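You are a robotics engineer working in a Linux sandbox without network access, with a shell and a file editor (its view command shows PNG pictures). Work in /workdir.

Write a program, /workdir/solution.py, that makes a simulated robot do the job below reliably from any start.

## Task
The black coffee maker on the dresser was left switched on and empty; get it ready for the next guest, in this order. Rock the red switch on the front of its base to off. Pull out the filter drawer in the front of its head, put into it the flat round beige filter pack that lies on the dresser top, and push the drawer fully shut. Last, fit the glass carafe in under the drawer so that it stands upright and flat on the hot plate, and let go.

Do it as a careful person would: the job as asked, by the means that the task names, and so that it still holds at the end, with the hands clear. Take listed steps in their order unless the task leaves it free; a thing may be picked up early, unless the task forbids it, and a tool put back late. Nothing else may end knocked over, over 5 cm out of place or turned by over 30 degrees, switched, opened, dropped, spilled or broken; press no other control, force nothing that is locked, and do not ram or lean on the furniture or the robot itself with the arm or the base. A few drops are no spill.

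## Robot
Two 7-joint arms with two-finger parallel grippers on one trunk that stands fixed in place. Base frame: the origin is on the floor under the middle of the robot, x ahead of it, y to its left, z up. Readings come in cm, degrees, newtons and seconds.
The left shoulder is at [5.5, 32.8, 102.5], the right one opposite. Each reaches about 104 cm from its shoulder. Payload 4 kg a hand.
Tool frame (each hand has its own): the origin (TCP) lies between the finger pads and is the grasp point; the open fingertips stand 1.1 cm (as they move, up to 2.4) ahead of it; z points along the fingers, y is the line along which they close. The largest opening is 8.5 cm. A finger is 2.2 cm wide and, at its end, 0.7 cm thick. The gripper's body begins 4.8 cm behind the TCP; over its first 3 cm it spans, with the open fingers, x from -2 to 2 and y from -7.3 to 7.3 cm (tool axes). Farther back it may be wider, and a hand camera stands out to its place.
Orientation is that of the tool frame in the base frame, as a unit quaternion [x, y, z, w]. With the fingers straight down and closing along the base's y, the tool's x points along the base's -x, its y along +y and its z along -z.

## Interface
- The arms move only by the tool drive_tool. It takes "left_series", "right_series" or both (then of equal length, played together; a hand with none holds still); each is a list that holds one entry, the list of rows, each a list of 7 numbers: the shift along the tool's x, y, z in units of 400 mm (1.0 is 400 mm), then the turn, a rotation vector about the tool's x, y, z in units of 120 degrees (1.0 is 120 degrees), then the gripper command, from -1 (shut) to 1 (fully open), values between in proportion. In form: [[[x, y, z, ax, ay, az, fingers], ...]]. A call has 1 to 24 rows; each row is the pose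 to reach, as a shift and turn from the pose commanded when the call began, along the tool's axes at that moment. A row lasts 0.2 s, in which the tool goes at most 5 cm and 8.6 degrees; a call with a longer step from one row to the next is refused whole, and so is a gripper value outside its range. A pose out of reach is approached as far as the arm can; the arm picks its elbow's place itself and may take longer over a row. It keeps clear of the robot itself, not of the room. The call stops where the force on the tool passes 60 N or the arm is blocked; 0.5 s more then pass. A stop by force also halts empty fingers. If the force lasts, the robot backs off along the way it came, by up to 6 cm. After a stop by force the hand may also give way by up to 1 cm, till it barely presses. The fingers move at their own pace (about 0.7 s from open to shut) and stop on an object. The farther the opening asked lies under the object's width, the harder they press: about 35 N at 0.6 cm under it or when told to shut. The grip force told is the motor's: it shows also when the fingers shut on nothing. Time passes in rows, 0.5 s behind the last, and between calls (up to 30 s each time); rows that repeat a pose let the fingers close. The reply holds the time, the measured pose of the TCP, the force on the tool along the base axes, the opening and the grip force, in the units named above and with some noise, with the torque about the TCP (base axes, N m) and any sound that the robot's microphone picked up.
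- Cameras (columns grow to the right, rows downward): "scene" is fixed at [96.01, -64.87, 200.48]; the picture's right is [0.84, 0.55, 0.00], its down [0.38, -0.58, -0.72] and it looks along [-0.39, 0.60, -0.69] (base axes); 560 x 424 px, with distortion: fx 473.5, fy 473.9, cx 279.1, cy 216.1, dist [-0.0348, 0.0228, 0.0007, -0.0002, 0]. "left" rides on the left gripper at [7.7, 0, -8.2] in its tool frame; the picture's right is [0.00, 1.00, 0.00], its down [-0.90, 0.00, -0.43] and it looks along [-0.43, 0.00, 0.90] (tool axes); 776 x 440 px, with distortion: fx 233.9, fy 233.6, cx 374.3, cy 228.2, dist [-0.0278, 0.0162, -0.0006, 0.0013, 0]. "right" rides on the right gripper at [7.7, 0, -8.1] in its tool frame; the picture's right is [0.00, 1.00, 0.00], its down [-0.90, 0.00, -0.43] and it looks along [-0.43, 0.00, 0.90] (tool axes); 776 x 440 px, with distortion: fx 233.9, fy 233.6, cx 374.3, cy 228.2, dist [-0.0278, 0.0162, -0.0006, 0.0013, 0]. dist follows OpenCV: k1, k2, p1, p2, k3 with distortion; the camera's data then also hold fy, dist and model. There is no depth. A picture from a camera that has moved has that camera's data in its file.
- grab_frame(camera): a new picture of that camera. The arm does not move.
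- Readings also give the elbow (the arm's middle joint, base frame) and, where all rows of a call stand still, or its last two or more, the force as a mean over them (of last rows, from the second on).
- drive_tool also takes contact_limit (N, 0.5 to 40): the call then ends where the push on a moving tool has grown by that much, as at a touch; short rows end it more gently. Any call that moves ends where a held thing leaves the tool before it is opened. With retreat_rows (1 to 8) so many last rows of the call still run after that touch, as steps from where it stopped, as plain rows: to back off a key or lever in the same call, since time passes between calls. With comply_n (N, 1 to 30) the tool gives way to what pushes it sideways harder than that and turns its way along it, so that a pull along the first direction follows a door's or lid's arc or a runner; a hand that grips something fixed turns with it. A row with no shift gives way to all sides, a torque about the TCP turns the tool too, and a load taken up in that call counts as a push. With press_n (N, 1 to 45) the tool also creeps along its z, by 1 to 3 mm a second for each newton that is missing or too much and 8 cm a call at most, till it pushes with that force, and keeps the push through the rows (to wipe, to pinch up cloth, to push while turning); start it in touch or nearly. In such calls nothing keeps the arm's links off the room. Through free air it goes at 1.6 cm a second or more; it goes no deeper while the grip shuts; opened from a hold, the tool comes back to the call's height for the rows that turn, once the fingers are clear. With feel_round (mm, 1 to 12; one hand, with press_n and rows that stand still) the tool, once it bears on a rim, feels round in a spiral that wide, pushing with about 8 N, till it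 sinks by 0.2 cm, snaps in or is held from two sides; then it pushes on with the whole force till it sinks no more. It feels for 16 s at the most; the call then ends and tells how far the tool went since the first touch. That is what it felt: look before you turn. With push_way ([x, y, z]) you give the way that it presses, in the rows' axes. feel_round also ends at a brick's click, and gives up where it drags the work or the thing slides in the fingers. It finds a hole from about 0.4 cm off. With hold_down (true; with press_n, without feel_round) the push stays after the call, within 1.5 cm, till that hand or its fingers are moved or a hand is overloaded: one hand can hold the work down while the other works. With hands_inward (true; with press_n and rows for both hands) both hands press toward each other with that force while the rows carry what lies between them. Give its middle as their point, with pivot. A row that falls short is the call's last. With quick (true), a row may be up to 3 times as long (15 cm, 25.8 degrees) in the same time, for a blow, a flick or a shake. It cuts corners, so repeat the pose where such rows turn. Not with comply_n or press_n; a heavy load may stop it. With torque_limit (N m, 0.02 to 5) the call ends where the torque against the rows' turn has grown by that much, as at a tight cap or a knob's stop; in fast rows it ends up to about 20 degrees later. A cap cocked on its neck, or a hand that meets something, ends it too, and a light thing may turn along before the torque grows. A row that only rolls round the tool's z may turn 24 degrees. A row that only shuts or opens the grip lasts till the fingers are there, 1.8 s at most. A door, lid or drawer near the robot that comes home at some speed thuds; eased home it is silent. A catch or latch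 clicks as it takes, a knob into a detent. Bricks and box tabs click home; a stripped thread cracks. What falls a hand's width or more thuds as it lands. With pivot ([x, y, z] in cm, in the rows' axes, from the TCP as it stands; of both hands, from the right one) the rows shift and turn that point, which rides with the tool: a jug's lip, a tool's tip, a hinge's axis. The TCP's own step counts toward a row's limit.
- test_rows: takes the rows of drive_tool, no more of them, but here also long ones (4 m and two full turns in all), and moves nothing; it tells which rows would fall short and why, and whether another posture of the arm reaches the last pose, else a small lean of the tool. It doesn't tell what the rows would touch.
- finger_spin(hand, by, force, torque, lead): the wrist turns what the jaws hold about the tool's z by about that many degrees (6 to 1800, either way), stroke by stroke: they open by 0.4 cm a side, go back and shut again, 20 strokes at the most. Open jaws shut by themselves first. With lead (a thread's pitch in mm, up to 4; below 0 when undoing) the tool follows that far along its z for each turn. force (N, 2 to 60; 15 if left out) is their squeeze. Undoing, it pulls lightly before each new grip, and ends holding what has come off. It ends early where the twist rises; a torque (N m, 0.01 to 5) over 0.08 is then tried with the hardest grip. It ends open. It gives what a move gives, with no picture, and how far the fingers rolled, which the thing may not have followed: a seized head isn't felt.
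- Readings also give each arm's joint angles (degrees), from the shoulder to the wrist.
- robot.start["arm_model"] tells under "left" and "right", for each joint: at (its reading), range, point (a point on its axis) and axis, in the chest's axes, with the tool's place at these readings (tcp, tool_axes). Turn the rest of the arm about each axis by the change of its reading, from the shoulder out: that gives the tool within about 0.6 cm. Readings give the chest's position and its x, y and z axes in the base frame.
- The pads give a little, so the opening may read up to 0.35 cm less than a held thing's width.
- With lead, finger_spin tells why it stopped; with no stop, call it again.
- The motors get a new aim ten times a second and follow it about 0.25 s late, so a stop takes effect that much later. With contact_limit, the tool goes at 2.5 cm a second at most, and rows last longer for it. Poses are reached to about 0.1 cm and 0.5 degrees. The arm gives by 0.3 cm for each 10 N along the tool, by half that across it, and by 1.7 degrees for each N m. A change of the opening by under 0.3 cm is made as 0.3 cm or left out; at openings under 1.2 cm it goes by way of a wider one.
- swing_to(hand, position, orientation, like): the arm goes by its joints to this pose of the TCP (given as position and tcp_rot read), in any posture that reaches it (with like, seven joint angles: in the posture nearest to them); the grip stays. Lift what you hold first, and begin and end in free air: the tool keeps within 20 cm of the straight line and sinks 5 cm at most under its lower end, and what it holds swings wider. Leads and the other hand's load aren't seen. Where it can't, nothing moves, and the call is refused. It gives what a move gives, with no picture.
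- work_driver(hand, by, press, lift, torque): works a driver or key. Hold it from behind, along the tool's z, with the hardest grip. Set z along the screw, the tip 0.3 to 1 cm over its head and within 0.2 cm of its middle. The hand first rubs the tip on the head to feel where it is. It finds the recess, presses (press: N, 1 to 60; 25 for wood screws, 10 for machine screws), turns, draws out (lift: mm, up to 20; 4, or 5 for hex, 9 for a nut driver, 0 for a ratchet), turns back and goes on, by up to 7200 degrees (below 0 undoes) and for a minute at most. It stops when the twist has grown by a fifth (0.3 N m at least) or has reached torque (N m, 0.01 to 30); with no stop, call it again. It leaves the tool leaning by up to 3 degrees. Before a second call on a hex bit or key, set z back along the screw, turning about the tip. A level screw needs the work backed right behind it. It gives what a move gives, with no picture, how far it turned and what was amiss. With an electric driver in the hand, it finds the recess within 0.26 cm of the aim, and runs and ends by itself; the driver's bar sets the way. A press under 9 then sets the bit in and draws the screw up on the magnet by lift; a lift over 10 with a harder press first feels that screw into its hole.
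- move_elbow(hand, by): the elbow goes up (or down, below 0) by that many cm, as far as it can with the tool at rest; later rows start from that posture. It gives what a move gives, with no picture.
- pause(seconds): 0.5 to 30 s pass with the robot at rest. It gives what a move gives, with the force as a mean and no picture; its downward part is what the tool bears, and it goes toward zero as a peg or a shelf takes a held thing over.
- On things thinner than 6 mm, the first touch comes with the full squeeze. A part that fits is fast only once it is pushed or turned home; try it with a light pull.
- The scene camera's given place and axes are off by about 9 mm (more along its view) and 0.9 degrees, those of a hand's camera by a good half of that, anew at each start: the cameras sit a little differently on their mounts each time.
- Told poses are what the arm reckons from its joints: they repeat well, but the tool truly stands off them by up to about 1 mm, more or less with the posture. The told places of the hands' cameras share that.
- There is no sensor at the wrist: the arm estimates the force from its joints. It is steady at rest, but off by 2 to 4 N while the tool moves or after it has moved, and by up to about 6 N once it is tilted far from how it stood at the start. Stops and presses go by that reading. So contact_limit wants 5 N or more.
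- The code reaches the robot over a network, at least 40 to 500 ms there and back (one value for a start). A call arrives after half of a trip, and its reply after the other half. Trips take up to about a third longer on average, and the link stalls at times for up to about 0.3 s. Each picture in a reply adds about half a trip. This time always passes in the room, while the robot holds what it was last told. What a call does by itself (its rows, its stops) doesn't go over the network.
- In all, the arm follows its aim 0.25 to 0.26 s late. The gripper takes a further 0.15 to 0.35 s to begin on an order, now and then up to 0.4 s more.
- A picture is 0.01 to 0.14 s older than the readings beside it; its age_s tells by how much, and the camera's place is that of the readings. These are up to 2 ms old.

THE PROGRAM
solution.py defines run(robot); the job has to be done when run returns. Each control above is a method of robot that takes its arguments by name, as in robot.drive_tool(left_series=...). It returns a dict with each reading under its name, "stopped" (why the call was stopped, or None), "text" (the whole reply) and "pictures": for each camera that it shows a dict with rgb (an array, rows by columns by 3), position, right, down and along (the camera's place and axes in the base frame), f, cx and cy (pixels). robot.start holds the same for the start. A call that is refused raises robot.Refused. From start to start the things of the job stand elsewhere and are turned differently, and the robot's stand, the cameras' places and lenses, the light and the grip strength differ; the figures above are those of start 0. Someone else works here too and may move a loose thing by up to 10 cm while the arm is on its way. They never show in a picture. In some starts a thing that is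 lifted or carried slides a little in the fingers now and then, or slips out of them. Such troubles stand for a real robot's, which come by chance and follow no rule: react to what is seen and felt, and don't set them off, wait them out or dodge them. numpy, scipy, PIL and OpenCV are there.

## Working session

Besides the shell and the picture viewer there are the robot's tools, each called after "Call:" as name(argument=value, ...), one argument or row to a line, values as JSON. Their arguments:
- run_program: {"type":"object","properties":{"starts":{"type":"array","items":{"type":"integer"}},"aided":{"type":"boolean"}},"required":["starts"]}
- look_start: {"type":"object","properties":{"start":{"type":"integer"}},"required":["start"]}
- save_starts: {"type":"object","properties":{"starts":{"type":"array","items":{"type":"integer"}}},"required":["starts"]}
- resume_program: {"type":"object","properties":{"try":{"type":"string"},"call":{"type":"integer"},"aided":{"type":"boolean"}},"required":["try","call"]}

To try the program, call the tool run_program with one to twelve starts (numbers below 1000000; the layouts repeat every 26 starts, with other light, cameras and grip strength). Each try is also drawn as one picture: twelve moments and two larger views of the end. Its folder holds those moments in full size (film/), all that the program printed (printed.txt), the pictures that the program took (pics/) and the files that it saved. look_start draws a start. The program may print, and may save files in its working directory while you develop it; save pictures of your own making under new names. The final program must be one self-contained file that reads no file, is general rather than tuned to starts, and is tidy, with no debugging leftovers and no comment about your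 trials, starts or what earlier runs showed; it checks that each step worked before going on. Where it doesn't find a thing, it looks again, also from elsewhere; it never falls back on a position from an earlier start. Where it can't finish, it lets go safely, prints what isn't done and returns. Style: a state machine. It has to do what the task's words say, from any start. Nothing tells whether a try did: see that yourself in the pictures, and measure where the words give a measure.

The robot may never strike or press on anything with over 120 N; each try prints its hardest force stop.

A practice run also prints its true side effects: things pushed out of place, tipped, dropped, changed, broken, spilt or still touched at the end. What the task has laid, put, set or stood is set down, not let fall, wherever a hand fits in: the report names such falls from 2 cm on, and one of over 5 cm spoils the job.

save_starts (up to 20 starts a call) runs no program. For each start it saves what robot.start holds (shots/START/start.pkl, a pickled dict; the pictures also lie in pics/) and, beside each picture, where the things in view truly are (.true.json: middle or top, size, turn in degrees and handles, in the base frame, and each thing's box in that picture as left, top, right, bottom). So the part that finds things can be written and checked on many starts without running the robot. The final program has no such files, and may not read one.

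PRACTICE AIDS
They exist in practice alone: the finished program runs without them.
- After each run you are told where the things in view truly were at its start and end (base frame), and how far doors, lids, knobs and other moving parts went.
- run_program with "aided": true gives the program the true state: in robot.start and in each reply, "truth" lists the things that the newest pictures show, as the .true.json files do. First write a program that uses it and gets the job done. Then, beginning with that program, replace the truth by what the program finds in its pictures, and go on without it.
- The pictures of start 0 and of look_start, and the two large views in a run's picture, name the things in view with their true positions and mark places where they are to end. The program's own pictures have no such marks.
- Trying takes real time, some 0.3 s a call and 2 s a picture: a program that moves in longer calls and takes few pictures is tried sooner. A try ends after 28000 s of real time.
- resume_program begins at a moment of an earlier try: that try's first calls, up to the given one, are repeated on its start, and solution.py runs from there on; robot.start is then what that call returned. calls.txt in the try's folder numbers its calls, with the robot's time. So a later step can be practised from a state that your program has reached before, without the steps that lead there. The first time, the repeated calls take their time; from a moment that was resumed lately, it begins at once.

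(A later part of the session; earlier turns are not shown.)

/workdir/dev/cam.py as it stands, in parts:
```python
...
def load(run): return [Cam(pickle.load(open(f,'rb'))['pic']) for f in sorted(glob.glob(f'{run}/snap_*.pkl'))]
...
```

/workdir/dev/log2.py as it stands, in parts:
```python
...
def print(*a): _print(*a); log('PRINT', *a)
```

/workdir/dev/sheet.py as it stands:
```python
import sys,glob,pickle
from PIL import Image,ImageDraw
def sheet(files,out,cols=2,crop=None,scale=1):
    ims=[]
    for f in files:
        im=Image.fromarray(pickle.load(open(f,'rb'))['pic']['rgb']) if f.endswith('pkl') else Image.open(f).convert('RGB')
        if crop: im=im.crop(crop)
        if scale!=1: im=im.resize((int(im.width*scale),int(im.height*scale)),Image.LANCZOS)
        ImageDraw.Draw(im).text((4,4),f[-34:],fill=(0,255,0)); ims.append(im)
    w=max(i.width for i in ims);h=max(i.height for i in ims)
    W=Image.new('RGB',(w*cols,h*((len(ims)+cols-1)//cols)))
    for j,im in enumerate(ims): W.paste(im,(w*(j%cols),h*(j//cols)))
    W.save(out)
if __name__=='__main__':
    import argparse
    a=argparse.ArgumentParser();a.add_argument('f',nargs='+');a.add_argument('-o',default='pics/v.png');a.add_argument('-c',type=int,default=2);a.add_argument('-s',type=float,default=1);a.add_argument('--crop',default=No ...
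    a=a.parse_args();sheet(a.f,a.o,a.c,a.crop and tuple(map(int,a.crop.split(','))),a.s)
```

View /workdir/pics/v3.png

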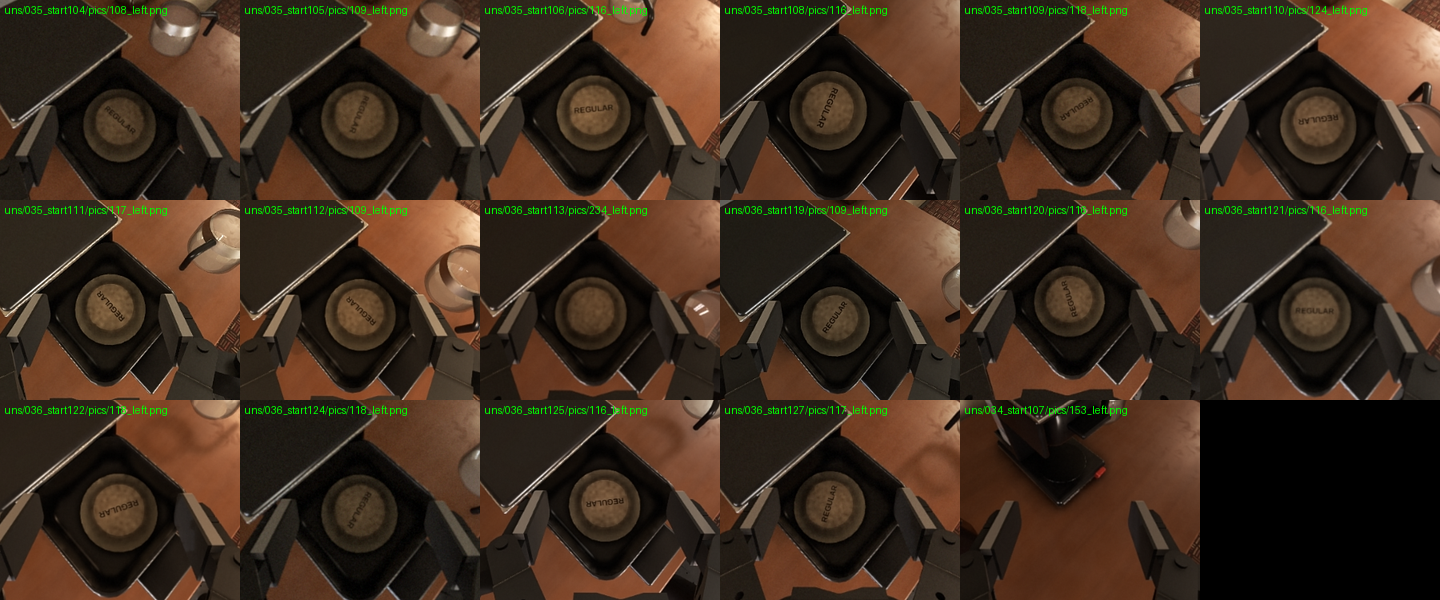

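View /workdir/pics/v.png

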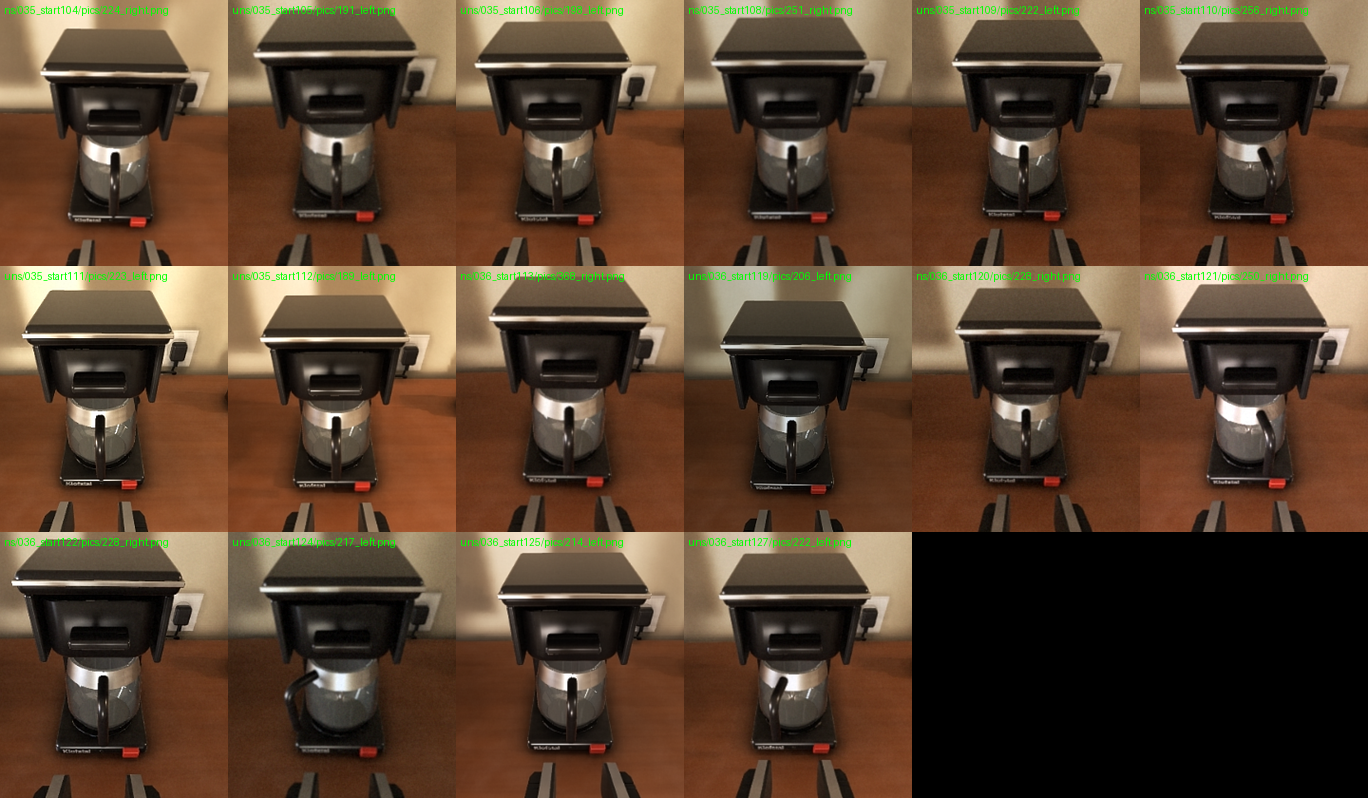

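```bash
cd /workdir && python dev/sheet.py runs/036_start113/pics/{066,092,128,147,158,184,196,203,227}_left.png -c 3 -s 0.6 -o pics/v2.png; for n in 066 092 128 147 158 184 196 203 227; do python -c "
import json;m=json.load(open('runs/036_start113/pics/${n}_left.json'));print('$n',m['position'],m['along'])"; done; grep -n "" runs/036_start113/calls.txt | awk '{print $1,$2,$4}' | sed -n 108,170p | cut -d: -f2 | tr '\n' ';'
```

```text
066 [53.19, 17.36, 129.21] [0.5329, -0.193, -0.8238]
092 [50.61, 19.75, 130.47] [0.5355, 0.191, -0.8227]
128 [52.57, 23.87, 129.32] [0.5552, -0.1001, -0.8257]
147 [50.65, 25.91, 139.61] [0.4502, -0.1956, -0.8713]
158 [50.15, 25.31, 129.23] [0.5582, -0.0985, -0.8238]
184 [51.31, 27.05, 155.63] [0.212, -0.2496, -0.9449]
196 [50.78, 28.91, 140.68] [0.5698, -0.004, -0.8218]
203 [55.48, 28.91, 129.24] [0.5692, -0.0038, -0.8222]
227 [61.05, 13.72, 150.01] [0.2784, -0.2835, -0.9177]
108 167.9 drive_tool;109 169.7 drive_tool;110 171.0 drive_tool;111 172.5 drive_tool;112 174.2 drive_tool;113 175.9 drive_tool;114 177.9 drive_tool;115 179.2 drive_tool;116 181.1 drive_tool;117 182.4 move_elbow;118 183.9 drive_tool;119 185.2 drive_tool;120 187.0 drive_tool;121 187.2 grab_frame;122 190.2 drive_tool;123 191.6 drive_tool;124 192.9 drive_tool;125 194.3 move_elbow;126 194.5 grab_frame;127 197.1 drive_tool;128 198.2 drive_tool;129 198.4 grab_frame;130 200.2 drive_tool;131 200.4 grab_frame;132 202.4 drive_tool;133 204.1 drive_tool;134 206.6 drive_tool;135 207.7 drive_tool;136 209.4 drive_tool;137 210.8 drive_tool;138 212.3 drive_tool;139 214.0 drive_tool;140 215.7 drive_tool;141 217.4 drive_tool;142 218.8 drive_tool;143 220.6 drive_tool;144 221.9 move_elbow;145 223.2 drive_tool;146 224.5 move_elbow;147 225.8 drive_tool;148 227.2 drive_tool;149 228.5 move_elbow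;150 229.8 drive_tool;151 231.4 drive_tool;152 232.7 drive_tool;153 234.4 drive_tool;154 234.6 grab_frame;155 238.1 drive_tool;156 239.5 drive_tool;157 240.8 drive_tool;158 242.1 drive_tool;159 243.4 drive_tool;160 244.9 move_elbow;161 246.2 drive_tool;162 247.6 drive_tool;163 249.0 move_elbow;164 250.3 drive_tool;165 250.5 grab_frame;166 253.0 drive_tool;167 254.3 move_elbow;168 255.4 drive_tool;169 255.6 grab_frame;170 257.3 drive_tool;
```

View /workdir/pics/v2.png

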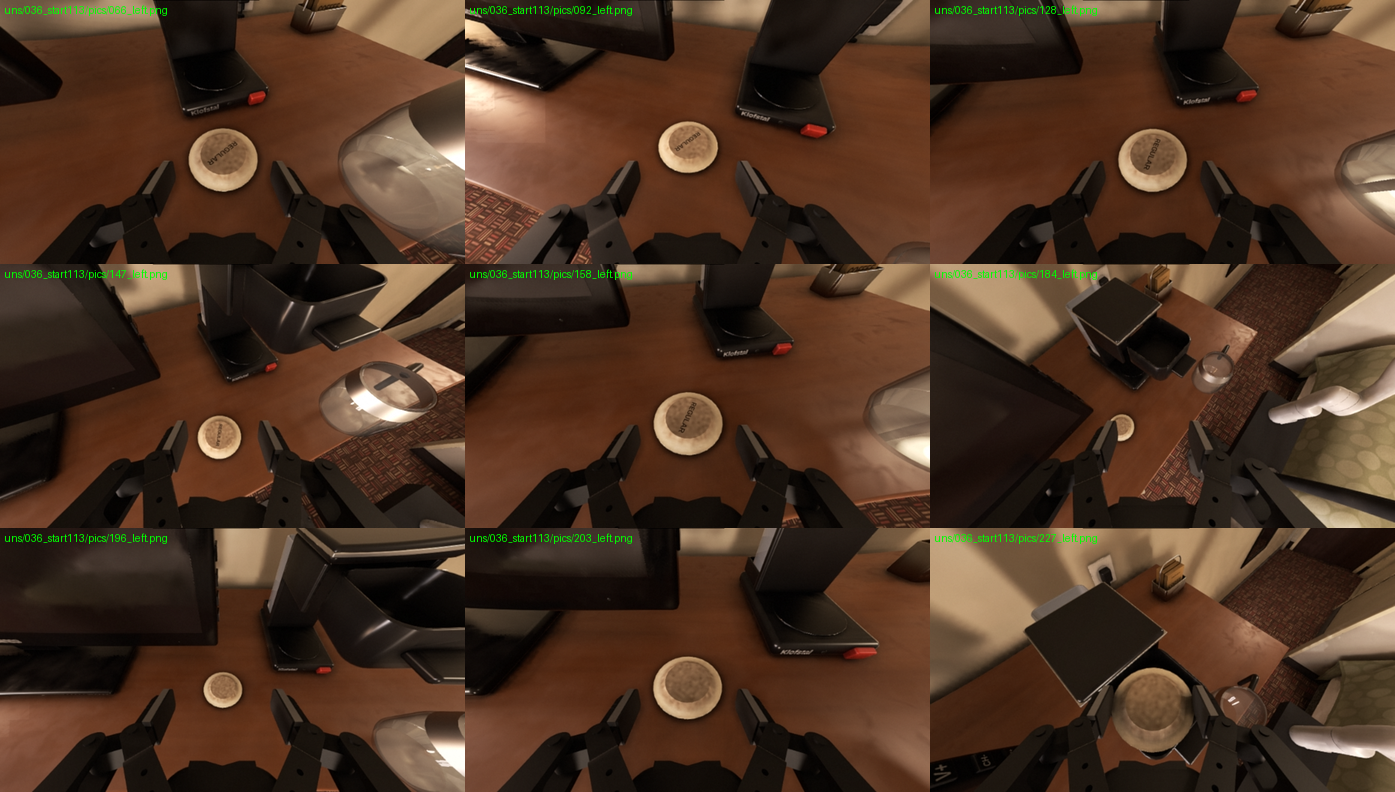

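```bash
cd /workdir && grep -l "left the tool" runs/*/log.txt runs/*/printed.txt | tr '\n' ' '; echo; for f in $(grep -l "left the tool" runs/02[6-9]*/log.txt runs/03*/log.txt); do echo "== $f"; grep -B7 -m1 "left the tool" $f | cut -c1-210; done; cat dev/log.py | head -30
```

```text
runs/010_start7/log.txt runs/016_start10/log.txt runs/016_start19/log.txt runs/016_start3/log.txt runs/017_start3/log.txt runs/018_start3/log.txt runs/020_start24/log.txt runs/026_start10/log.txt runs/026_start27/log.txt runs/026_start38/log.txt runs/030_start49/log.txt runs/032_start55/log.txt runs/033_start81/log.txt runs/007_start0/printed.txt runs/016_start10/printed.txt runs/016_start19/printed.txt runs/016_start3/printed.txt runs/018_start3/printed.txt runs/020_start24/printed.txt runs/026_start27/printed.txt runs/026_start38/printed.txt runs/030_start49/printed.txt runs/034_start114/printed.txt runs/036_start113/printed.txt 
== runs/026_start10/log.txt
   ERR M [ 0.07  0.20 -0.06 -0.31] P [-0.01  0.10 -0.06] C [ 0.15  0.24 -0.05 -0.55]
l  95.6 take_pack<load_pack    [58.63, 11.55, 118.31, -20.19, 30.19, -0.13] F[-2.5, 1.0, -1.5] g8.51/0 q[-42, 36, -104, 108, 91, 52, -73] e[23, 50, 137] 
l  97.2 feel<take_pack         [59.04, 11.34, 117.41, -20.38, 30.12, -0.17] F[-2.0, 0.1, -3.1] g8.51/0 q[-41, 36, -102, 108, 93, 51, -74] e[24, 50, 137] 
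l  99.4 feel<take_pack         [59.07, 11.38, 116.33, -20.19, 30.19, -0.13] F[-4.5, 0.7, -0.7] g8.51/0 q[-41, 37, -101, 110, 95, 51, -76] e[24, 50, 137] 
l 100.4 take_pack<load_pack    [59.05, 11.35, 116.87, -20.19, 30.19, -0.13] F[-2.3, 0.6, -3.8] g8.51/0 q[-41, 36, -102, 109, 94, 51, -75] e[24, 50, 137] 
l 102.0 grip<pinch             [59.05, 11.34, 116.87, -20.19, 30.19, -0.13] F[-2.0, 0.6, -3.5] g7.71/0 q[-41, 36, -102, 109, 94, 51, -75] e[24, 50, 137] 
l 103.2 grip<pinch             [59.05, 11.34, 116.87, -20.38, 30.12, -0.17] F[-2.1, 0.7, -3.6] g7.45/0 q[-41, 36, -102, 109, 94, 51, -75] e[24, 50, 137] 
l 105.9 grip<pinch             [59.03, 11.34, 116.89, -20.39, 30.28, -0.2] F[-2.2, 0.5, -3.4] g7.26/3 q[-41, 36, -102, 109, 94, 51, -75] e[24, 50, 137] stopped in row 3 (left hand): the held thing left the tool
== runs/026_start27/log.txt
l  94.8 take_pack<load_pack    [65.31, 10.56, 116.8, -20.19, 29.92, 0.17] F[0.9, -1.3, 2.9] g8.53/0 q[-33, 37, -89, 100, 93, 44, -70] e[26, 47, 137] 
l  96.4 grip<pinch             [65.31, 10.56, 116.8, -20.19, 29.92, 0.17] F[0.9, -1.4, 3.0] g7.72/0 q[-33, 37, -89, 100, 93, 44, -70] e[26, 47, 137] 
l  97.6 grip<pinch             [65.31, 10.56, 116.8, -20.17, 29.82, 0.19] F[1.1, -1.5, 2.9] g7.45/0 q[-33, 37, -89, 100, 93, 44, -70] e[26, 47, 137] 
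l  98.8 grip<pinch             [65.29, 10.56, 116.83, -20.25, 29.77, 0.27] F[0.8, -1.1, 3.6] g7.34/6 q[-33, 37, -89, 100, 93, 44, -70] e[26, 47, 137] 
l 100.4 grip<pinch             [65.29, 10.56, 116.83, -20.25, 29.77, 0.27] F[1.0, -1.3, 3.1] g7.68/0 q[-33, 37, -89, 100, 93, 44, -70] e[26, 47, 137] 
l 102.0 grip<pinch             [65.29, 10.54, 116.88, -20.17, 29.82, 0.19] F[0.6, -1.6, 3.9] g7.34/9 q[-33, 37, -89, 100, 93, 44, -70] e[26, 48, 137] 
l 103.2 take_pack<load_pack    [65.38, 10.53, 117.61, -20.25, 29.77, 0.27] F[0.1, -0.8, 2.2] g7.34/10 q[-34, 36, -90, 99, 91, 45, -68] e[26, 48, 137] 
l 105.3 carry<lower_pack       [64.54, 10.8, 124.65, -28.36, 30.25, 0.23] F[0.7, -1.4, 1.2] g6.97/0 q[-38, 40, -102, 89, 76, 50, -43] e[26, 51, 135] stopped in row 5 (left hand): the held thing left the tool; t
== runs/026_start38/log.txt
l 135.3 carry<lower_pack       [58.77, 23.25, 136.4, -44.58, 40.44, -0.6] F[1.5, 1.2, -1.5] g7.25/16 q[-49, 36, -106, 54, 32, 79, 12] e[20, 52, 137] 
l 136.6 carry<lower_pack       [58.64, 23.47, 140.2, -51.22, 42.58, -0.38] F[0.8, 1.0, -2.9] g7.25/16 q[-34, 35, -100, 31, 34, 96, 22] e[25, 47, 137] 
l 138.2 carry<lower_pack       [62.42, 18.06, 139.45, -48.21, 42.37, -0.35] F[1.2, 1.4, -2.3] g7.25/16 q[-23, 35, -92, 29, 38, 92, 18] e[28, 43, 137] 
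l 139.9 carry<lower_pack       [66.1, 12.79, 138.84, -45.34, 42.11, -0.46] F[1.6, 1.0, -1.4] g7.25/16 q[-8, 37, -84, 21, 43, 91, 15] e[30, 38, 136] 
LOOK 16 lower_pack     l 0.0s q m0.48 seen  lamp None out 10.00 M[77.51 11.39 114.96 -0.06]
TRUTH lower_pack maker [ 77.5  11.5 115. ] 0.0 0 sw -12.0 dr 10.0 pack [-11.3   1.3  21.9] 12 car [-11.73 -27.73   0.  ] 45.0 0
   ERR M [ 0.01 -0.11 -0.04 -0.06]
l 142.1 lower_pack<load_pack   [67.15, 11.67, 136.69, -45.11, 44.76, -0.15] F[0.9, 1.3, -1.4] g6.88/0 q[-4, 39, -81, 18, 45, 92, 16] e[32, 36, 136] stopped in row 5 (left hand): the held thing left the tool; th
== runs/030_start49/log.txt
   ERR M [ 0.21 -0.06  0.03 -0.10] P [ 0.01 -0.00  0.03]
l 106.6 take_pack<load_pack    [64.74, 21.25, 118.33, -9.51, 29.92, -0.11] F[0.7, 1.5, -0.2] g8.51/0 q[-48, 36, -97, 104, 91, 49, -71] e[21, 52, 137] 
l 108.3 feel<take_pack         [65.24, 21.2, 117.35, -9.51, 29.92, -0.11] F[1.5, 0.6, 0.6] g8.51/0 q[-47, 36, -96, 104, 93, 48, -73] e[22, 52, 137] 
l 111.0 feel<take_pack         [65.23, 21.21, 116.49, -9.56, 29.51, -0.0] F[1.8, 0.7, 1.6] g8.51/0 q[-47, 36, -94, 106, 95, 47, -76] e[22, 52, 137] stopped in row 10 (left hand): the force on the tool changed b
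l 112.1 take_pack<load_pack    [65.23, 21.19, 116.71, -9.53, 30.17, -0.13] F[2.2, 1.0, -0.1] g8.51/0 q[-47, 36, -95, 105, 94, 48, -74] e[22, 52, 137] 
l 114.0 grip<pinch             [65.23, 21.19, 116.71, -9.53, 30.17, -0.13] F[2.2, 0.9, -0.1] g7.71/0 q[-47, 36, -95, 105, 94, 48, -74] e[22, 52, 137] 
l 115.2 grip<pinch             [65.23, 21.2, 116.72, -9.53, 30.17, -0.13] F[2.2, 1.1, 0.3] g7.42/0 q[-47, 36, -95, 105, 94, 48, -74] e[22, 52, 137] 
l 117.5 grip<pinch             [65.21, 21.19, 116.75, -9.53, 30.17, -0.13] F[2.1, 0.0, 0.2] g7.23/4 q[-47, 36, -95, 104, 93, 48, -74] e[22, 51, 137] stopped in row 3 (left hand): the held thing left the tool; t
== runs/032_start55/log.txt
   ERR M [ 0.04 -0.13 -0.02 -0.09] P [-0.03 -0.03 -0.02] C [-0.01  0.29 -0.02  2.71]
l 106.8 take_pack<load_pack    [53.2, 11.56, 118.3, -20.16, 30.31, 0.02] F[0.4, 1.9, 1.4] g8.53/0 q[-44, 38, -116, 114, 92, 62, -78] e[23, 52, 136] 
l 108.5 feel<take_pack         [53.68, 11.34, 117.31, -20.16, 30.31, 0.02] F[0.3, 2.4, 1.8] g8.53/0 q[-43, 38, -113, 115, 93, 61, -79] e[24, 52, 136] 
l 111.3 feel<take_pack         [53.7, 11.4, 116.49, -20.07, 30.05, 0.01] F[0.4, 2.0, 1.2] g8.53/0 q[-43, 38, -112, 116, 95, 60, -82] e[24, 51, 136] stopped in row 10 (left hand): the force on the tool changed b
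l 112.4 take_pack<load_pack    [53.69, 11.4, 116.7, -20.07, 30.05, 0.01] F[0.1, 1.6, -0.1] g8.53/0 q[-43, 38, -113, 116, 95, 60, -81] e[24, 51, 136] 
l 114.1 grip<pinch             [53.69, 11.4, 116.7, -20.07, 30.05, 0.01] F[0.1, 1.8, -0.2] g7.71/0 q[-43, 38, -113, 116, 95, 60, -81] e[24, 51, 136] 
l 115.5 grip<pinch             [53.69, 11.4, 116.7, -20.07, 30.05, 0.01] F[0.1, 1.8, -0.2] g7.43/0 q[-43, 38, -113, 116, 95, 60, -81] e[24, 51, 136] 
l 117.7 grip<pinch             [53.7, 11.49, 116.77, -20.24, 29.89, -0.01] F[0.0, 1.8, -0.1] g7.92/0 q[-43, 38, -113, 116, 95, 60, -81] e[24, 52, 136] stopped in row 3 (left hand): the held thing left the tool;
== runs/033_start81/log.txt
   ERR M [-0.09 -0.09  0.01 -0.16] P [-0.03 -0.02  0.01] C [-0.11  0.11  0.01  0.83]
l  99.5 take_pack<load_pack    [53.27, 11.61, 118.34, -20.0, 30.04, -0.05] F[2.0, 0.6, -0.3] g8.51/0 q[-44, 38, -116, 114, 92, 62, -78] e[23, 52, 136] 
l 101.1 feel<take_pack         [53.71, 11.43, 117.29, -20.0, 30.04, -0.05] F[1.1, 0.5, -0.3] g8.51/0 q[-43, 38, -114, 115, 94, 61, -80] e[24, 52, 136] 
l 103.7 feel<take_pack         [53.66, 11.44, 116.49, -19.97, 29.79, -0.0] F[1.4, 0.6, 0.5] g8.51/0 q[-42, 39, -113, 116, 96, 62, -82] e[24, 52, 136] stopped in row 10 (left hand): the force on the tool changed
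l 104.7 take_pack<load_pack    [53.77, 11.45, 116.69, -19.97, 29.79, -0.0] F[1.4, 1.0, -0.3] g8.51/0 q[-42, 39, -113, 116, 96, 62, -81] e[24, 52, 136] 
l 106.2 grip<pinch             [53.76, 11.45, 116.68, -19.97, 29.79, -0.0] F[1.3, 1.0, -0.1] g7.72/0 q[-42, 39, -113, 116, 96, 62, -81] e[24, 52, 136] 
l 107.4 grip<pinch             [53.76, 11.45, 116.69, -19.97, 29.79, -0.0] F[1.5, 1.0, -0.3] g7.43/0 q[-42, 39, -113, 116, 96, 62, -81] e[24, 52, 136] 
l 109.2 grip<pinch             [53.72, 11.45, 116.74, -19.97, 29.79, -0.0] F[1.5, 1.2, -0.3] g7.20/1 q[-42, 39, -113, 116, 96, 62, -81] e[24, 52, 136] stopped in row 3 (left hand): the held thing left the tool;


import pickle, inspect, warnings, copy, time
warnings.filterwarnings('ignore', 'Gimbal')
_LOG = open('log.txt', 'w', buffering=1)
def log(*a): _LOG.write(' '.join(map(str, a)) + '\n')
_read = Arm.read
def _logread(self, reply):
    _read(self, reply)
    who = [f.function for f in inspect.stack(0)[1:7] if f.function not in ('drive', 'move', 'go', '_logread', 'follow')][:2]
    extra = ' | '.join(l[:130] for l in reply['text'].split('\n') if not l.startswith(('left_', 'right_', 't:', 'chest')) and 'allow a turn' not in l and 'stops so far' not in l)
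    log('%s %5.1f %-22s %s F%s g%.2f/%.0f q%s %s' % (self.name[0], reply['t'], '<'.join(who), np.round(pose_of(self.position, self.rotation), 2).tolist(), self.force.tolist(), self.gap, self.squeeze, self.joints.round().astype(int).tolist(), 'e%s %s' % (self.elbow.round().astype(int).tolist(), extra)))
Arm.read = _logread
_n = [0]
ARMS = {}
def snap(robot, cam, tag='', **extra):
    rep = robot.grab_frame(camera=cam); pic = rep['pictures'][cam]
    if cam in ARMS: extra.update(position=ARMS[cam].position, quat=ARMS[cam].rotation.as_quat(), gap=ARMS[cam].gap, opening=ARMS[cam].opening)
    pickle.dump({'pic': pic, 'rep': {k: v for k, v in rep.items() if k != 'pictures'}, 'cam': cam, **extra}, open(f'snap_{_n[0]:02d}_{tag}.pkl', 'wb')); _n[0] += 1
    return rep
KNOWN = {}
def truth(robot, cam='scene', tag='', say=False):
    if robot:
        rep = snap(robot, cam, tag) if cam else robot.start
        KNOWN.update({t['name']: t for t in rep.get('truth', [])})
    d = KNOWN; h = d['coffee maker hot plate']; c = d['coffee carafe']; p = d['regular coffee filter pack']
    maker = Place(np.array(h['top']) - [0, 0, 2.5], h['yaw'] + 90)
    car = Place(np.array(c['centre']) - [0, 0, 4.9] + 2.08 * level(c['yaw']), c['yaw'])
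    pack = Place(np.array(p['centre']) - [0, 0, .7])
    line = ('TRUTH', tag, 'maker', maker.origin, maker.yaw, d.get('coffee maker', {}).get('tilt'), 'sw', d['coffee maker switch']['now'], 'dr', d['coffee maker filter drawer']['now'], 'pack', maker.local(pack.origin).round(2), p['tilt'], 'car', maker.local(car.origin).round(2), car.yaw, c['tilt'])
```

```bash
cd /workdir && for d in runs/034_start* runs/035_start* runs/036_start*; do cmp -s solution.py $d/solution.py || echo "differs: $d"; done; ls -d runs/03[456]_start* | wc -l; wc -l solution.py; grep -n -E "open\(|pickle|truth|\.load\(|imread|imwrite|trial|TODO|debug|start [0-9]" solution.py; grep -n "print(" solution.py; cat runs/03[456]_start*/printed.txt | cut -c1-110 | sort | uniq -c
```

```text
26
1718 solution.py
1096:                print("%s: %s" % (state.__name__, trouble))
1108:        print("Not done: " + "; ".join(self.to_do) if self.to_do else "The coffee maker is ready.")
1114:            print("%s: %s" % (action.__name__, trouble))
     26 The coffee maker is ready.
      2 load_pack: the left hand did not get there: stopped in row 3 (left hand): the held thing left the tool; the co
      1 load_pack: the left hand did not get there: stopped in row 4 (left hand): the held thing left the tool; the co
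```

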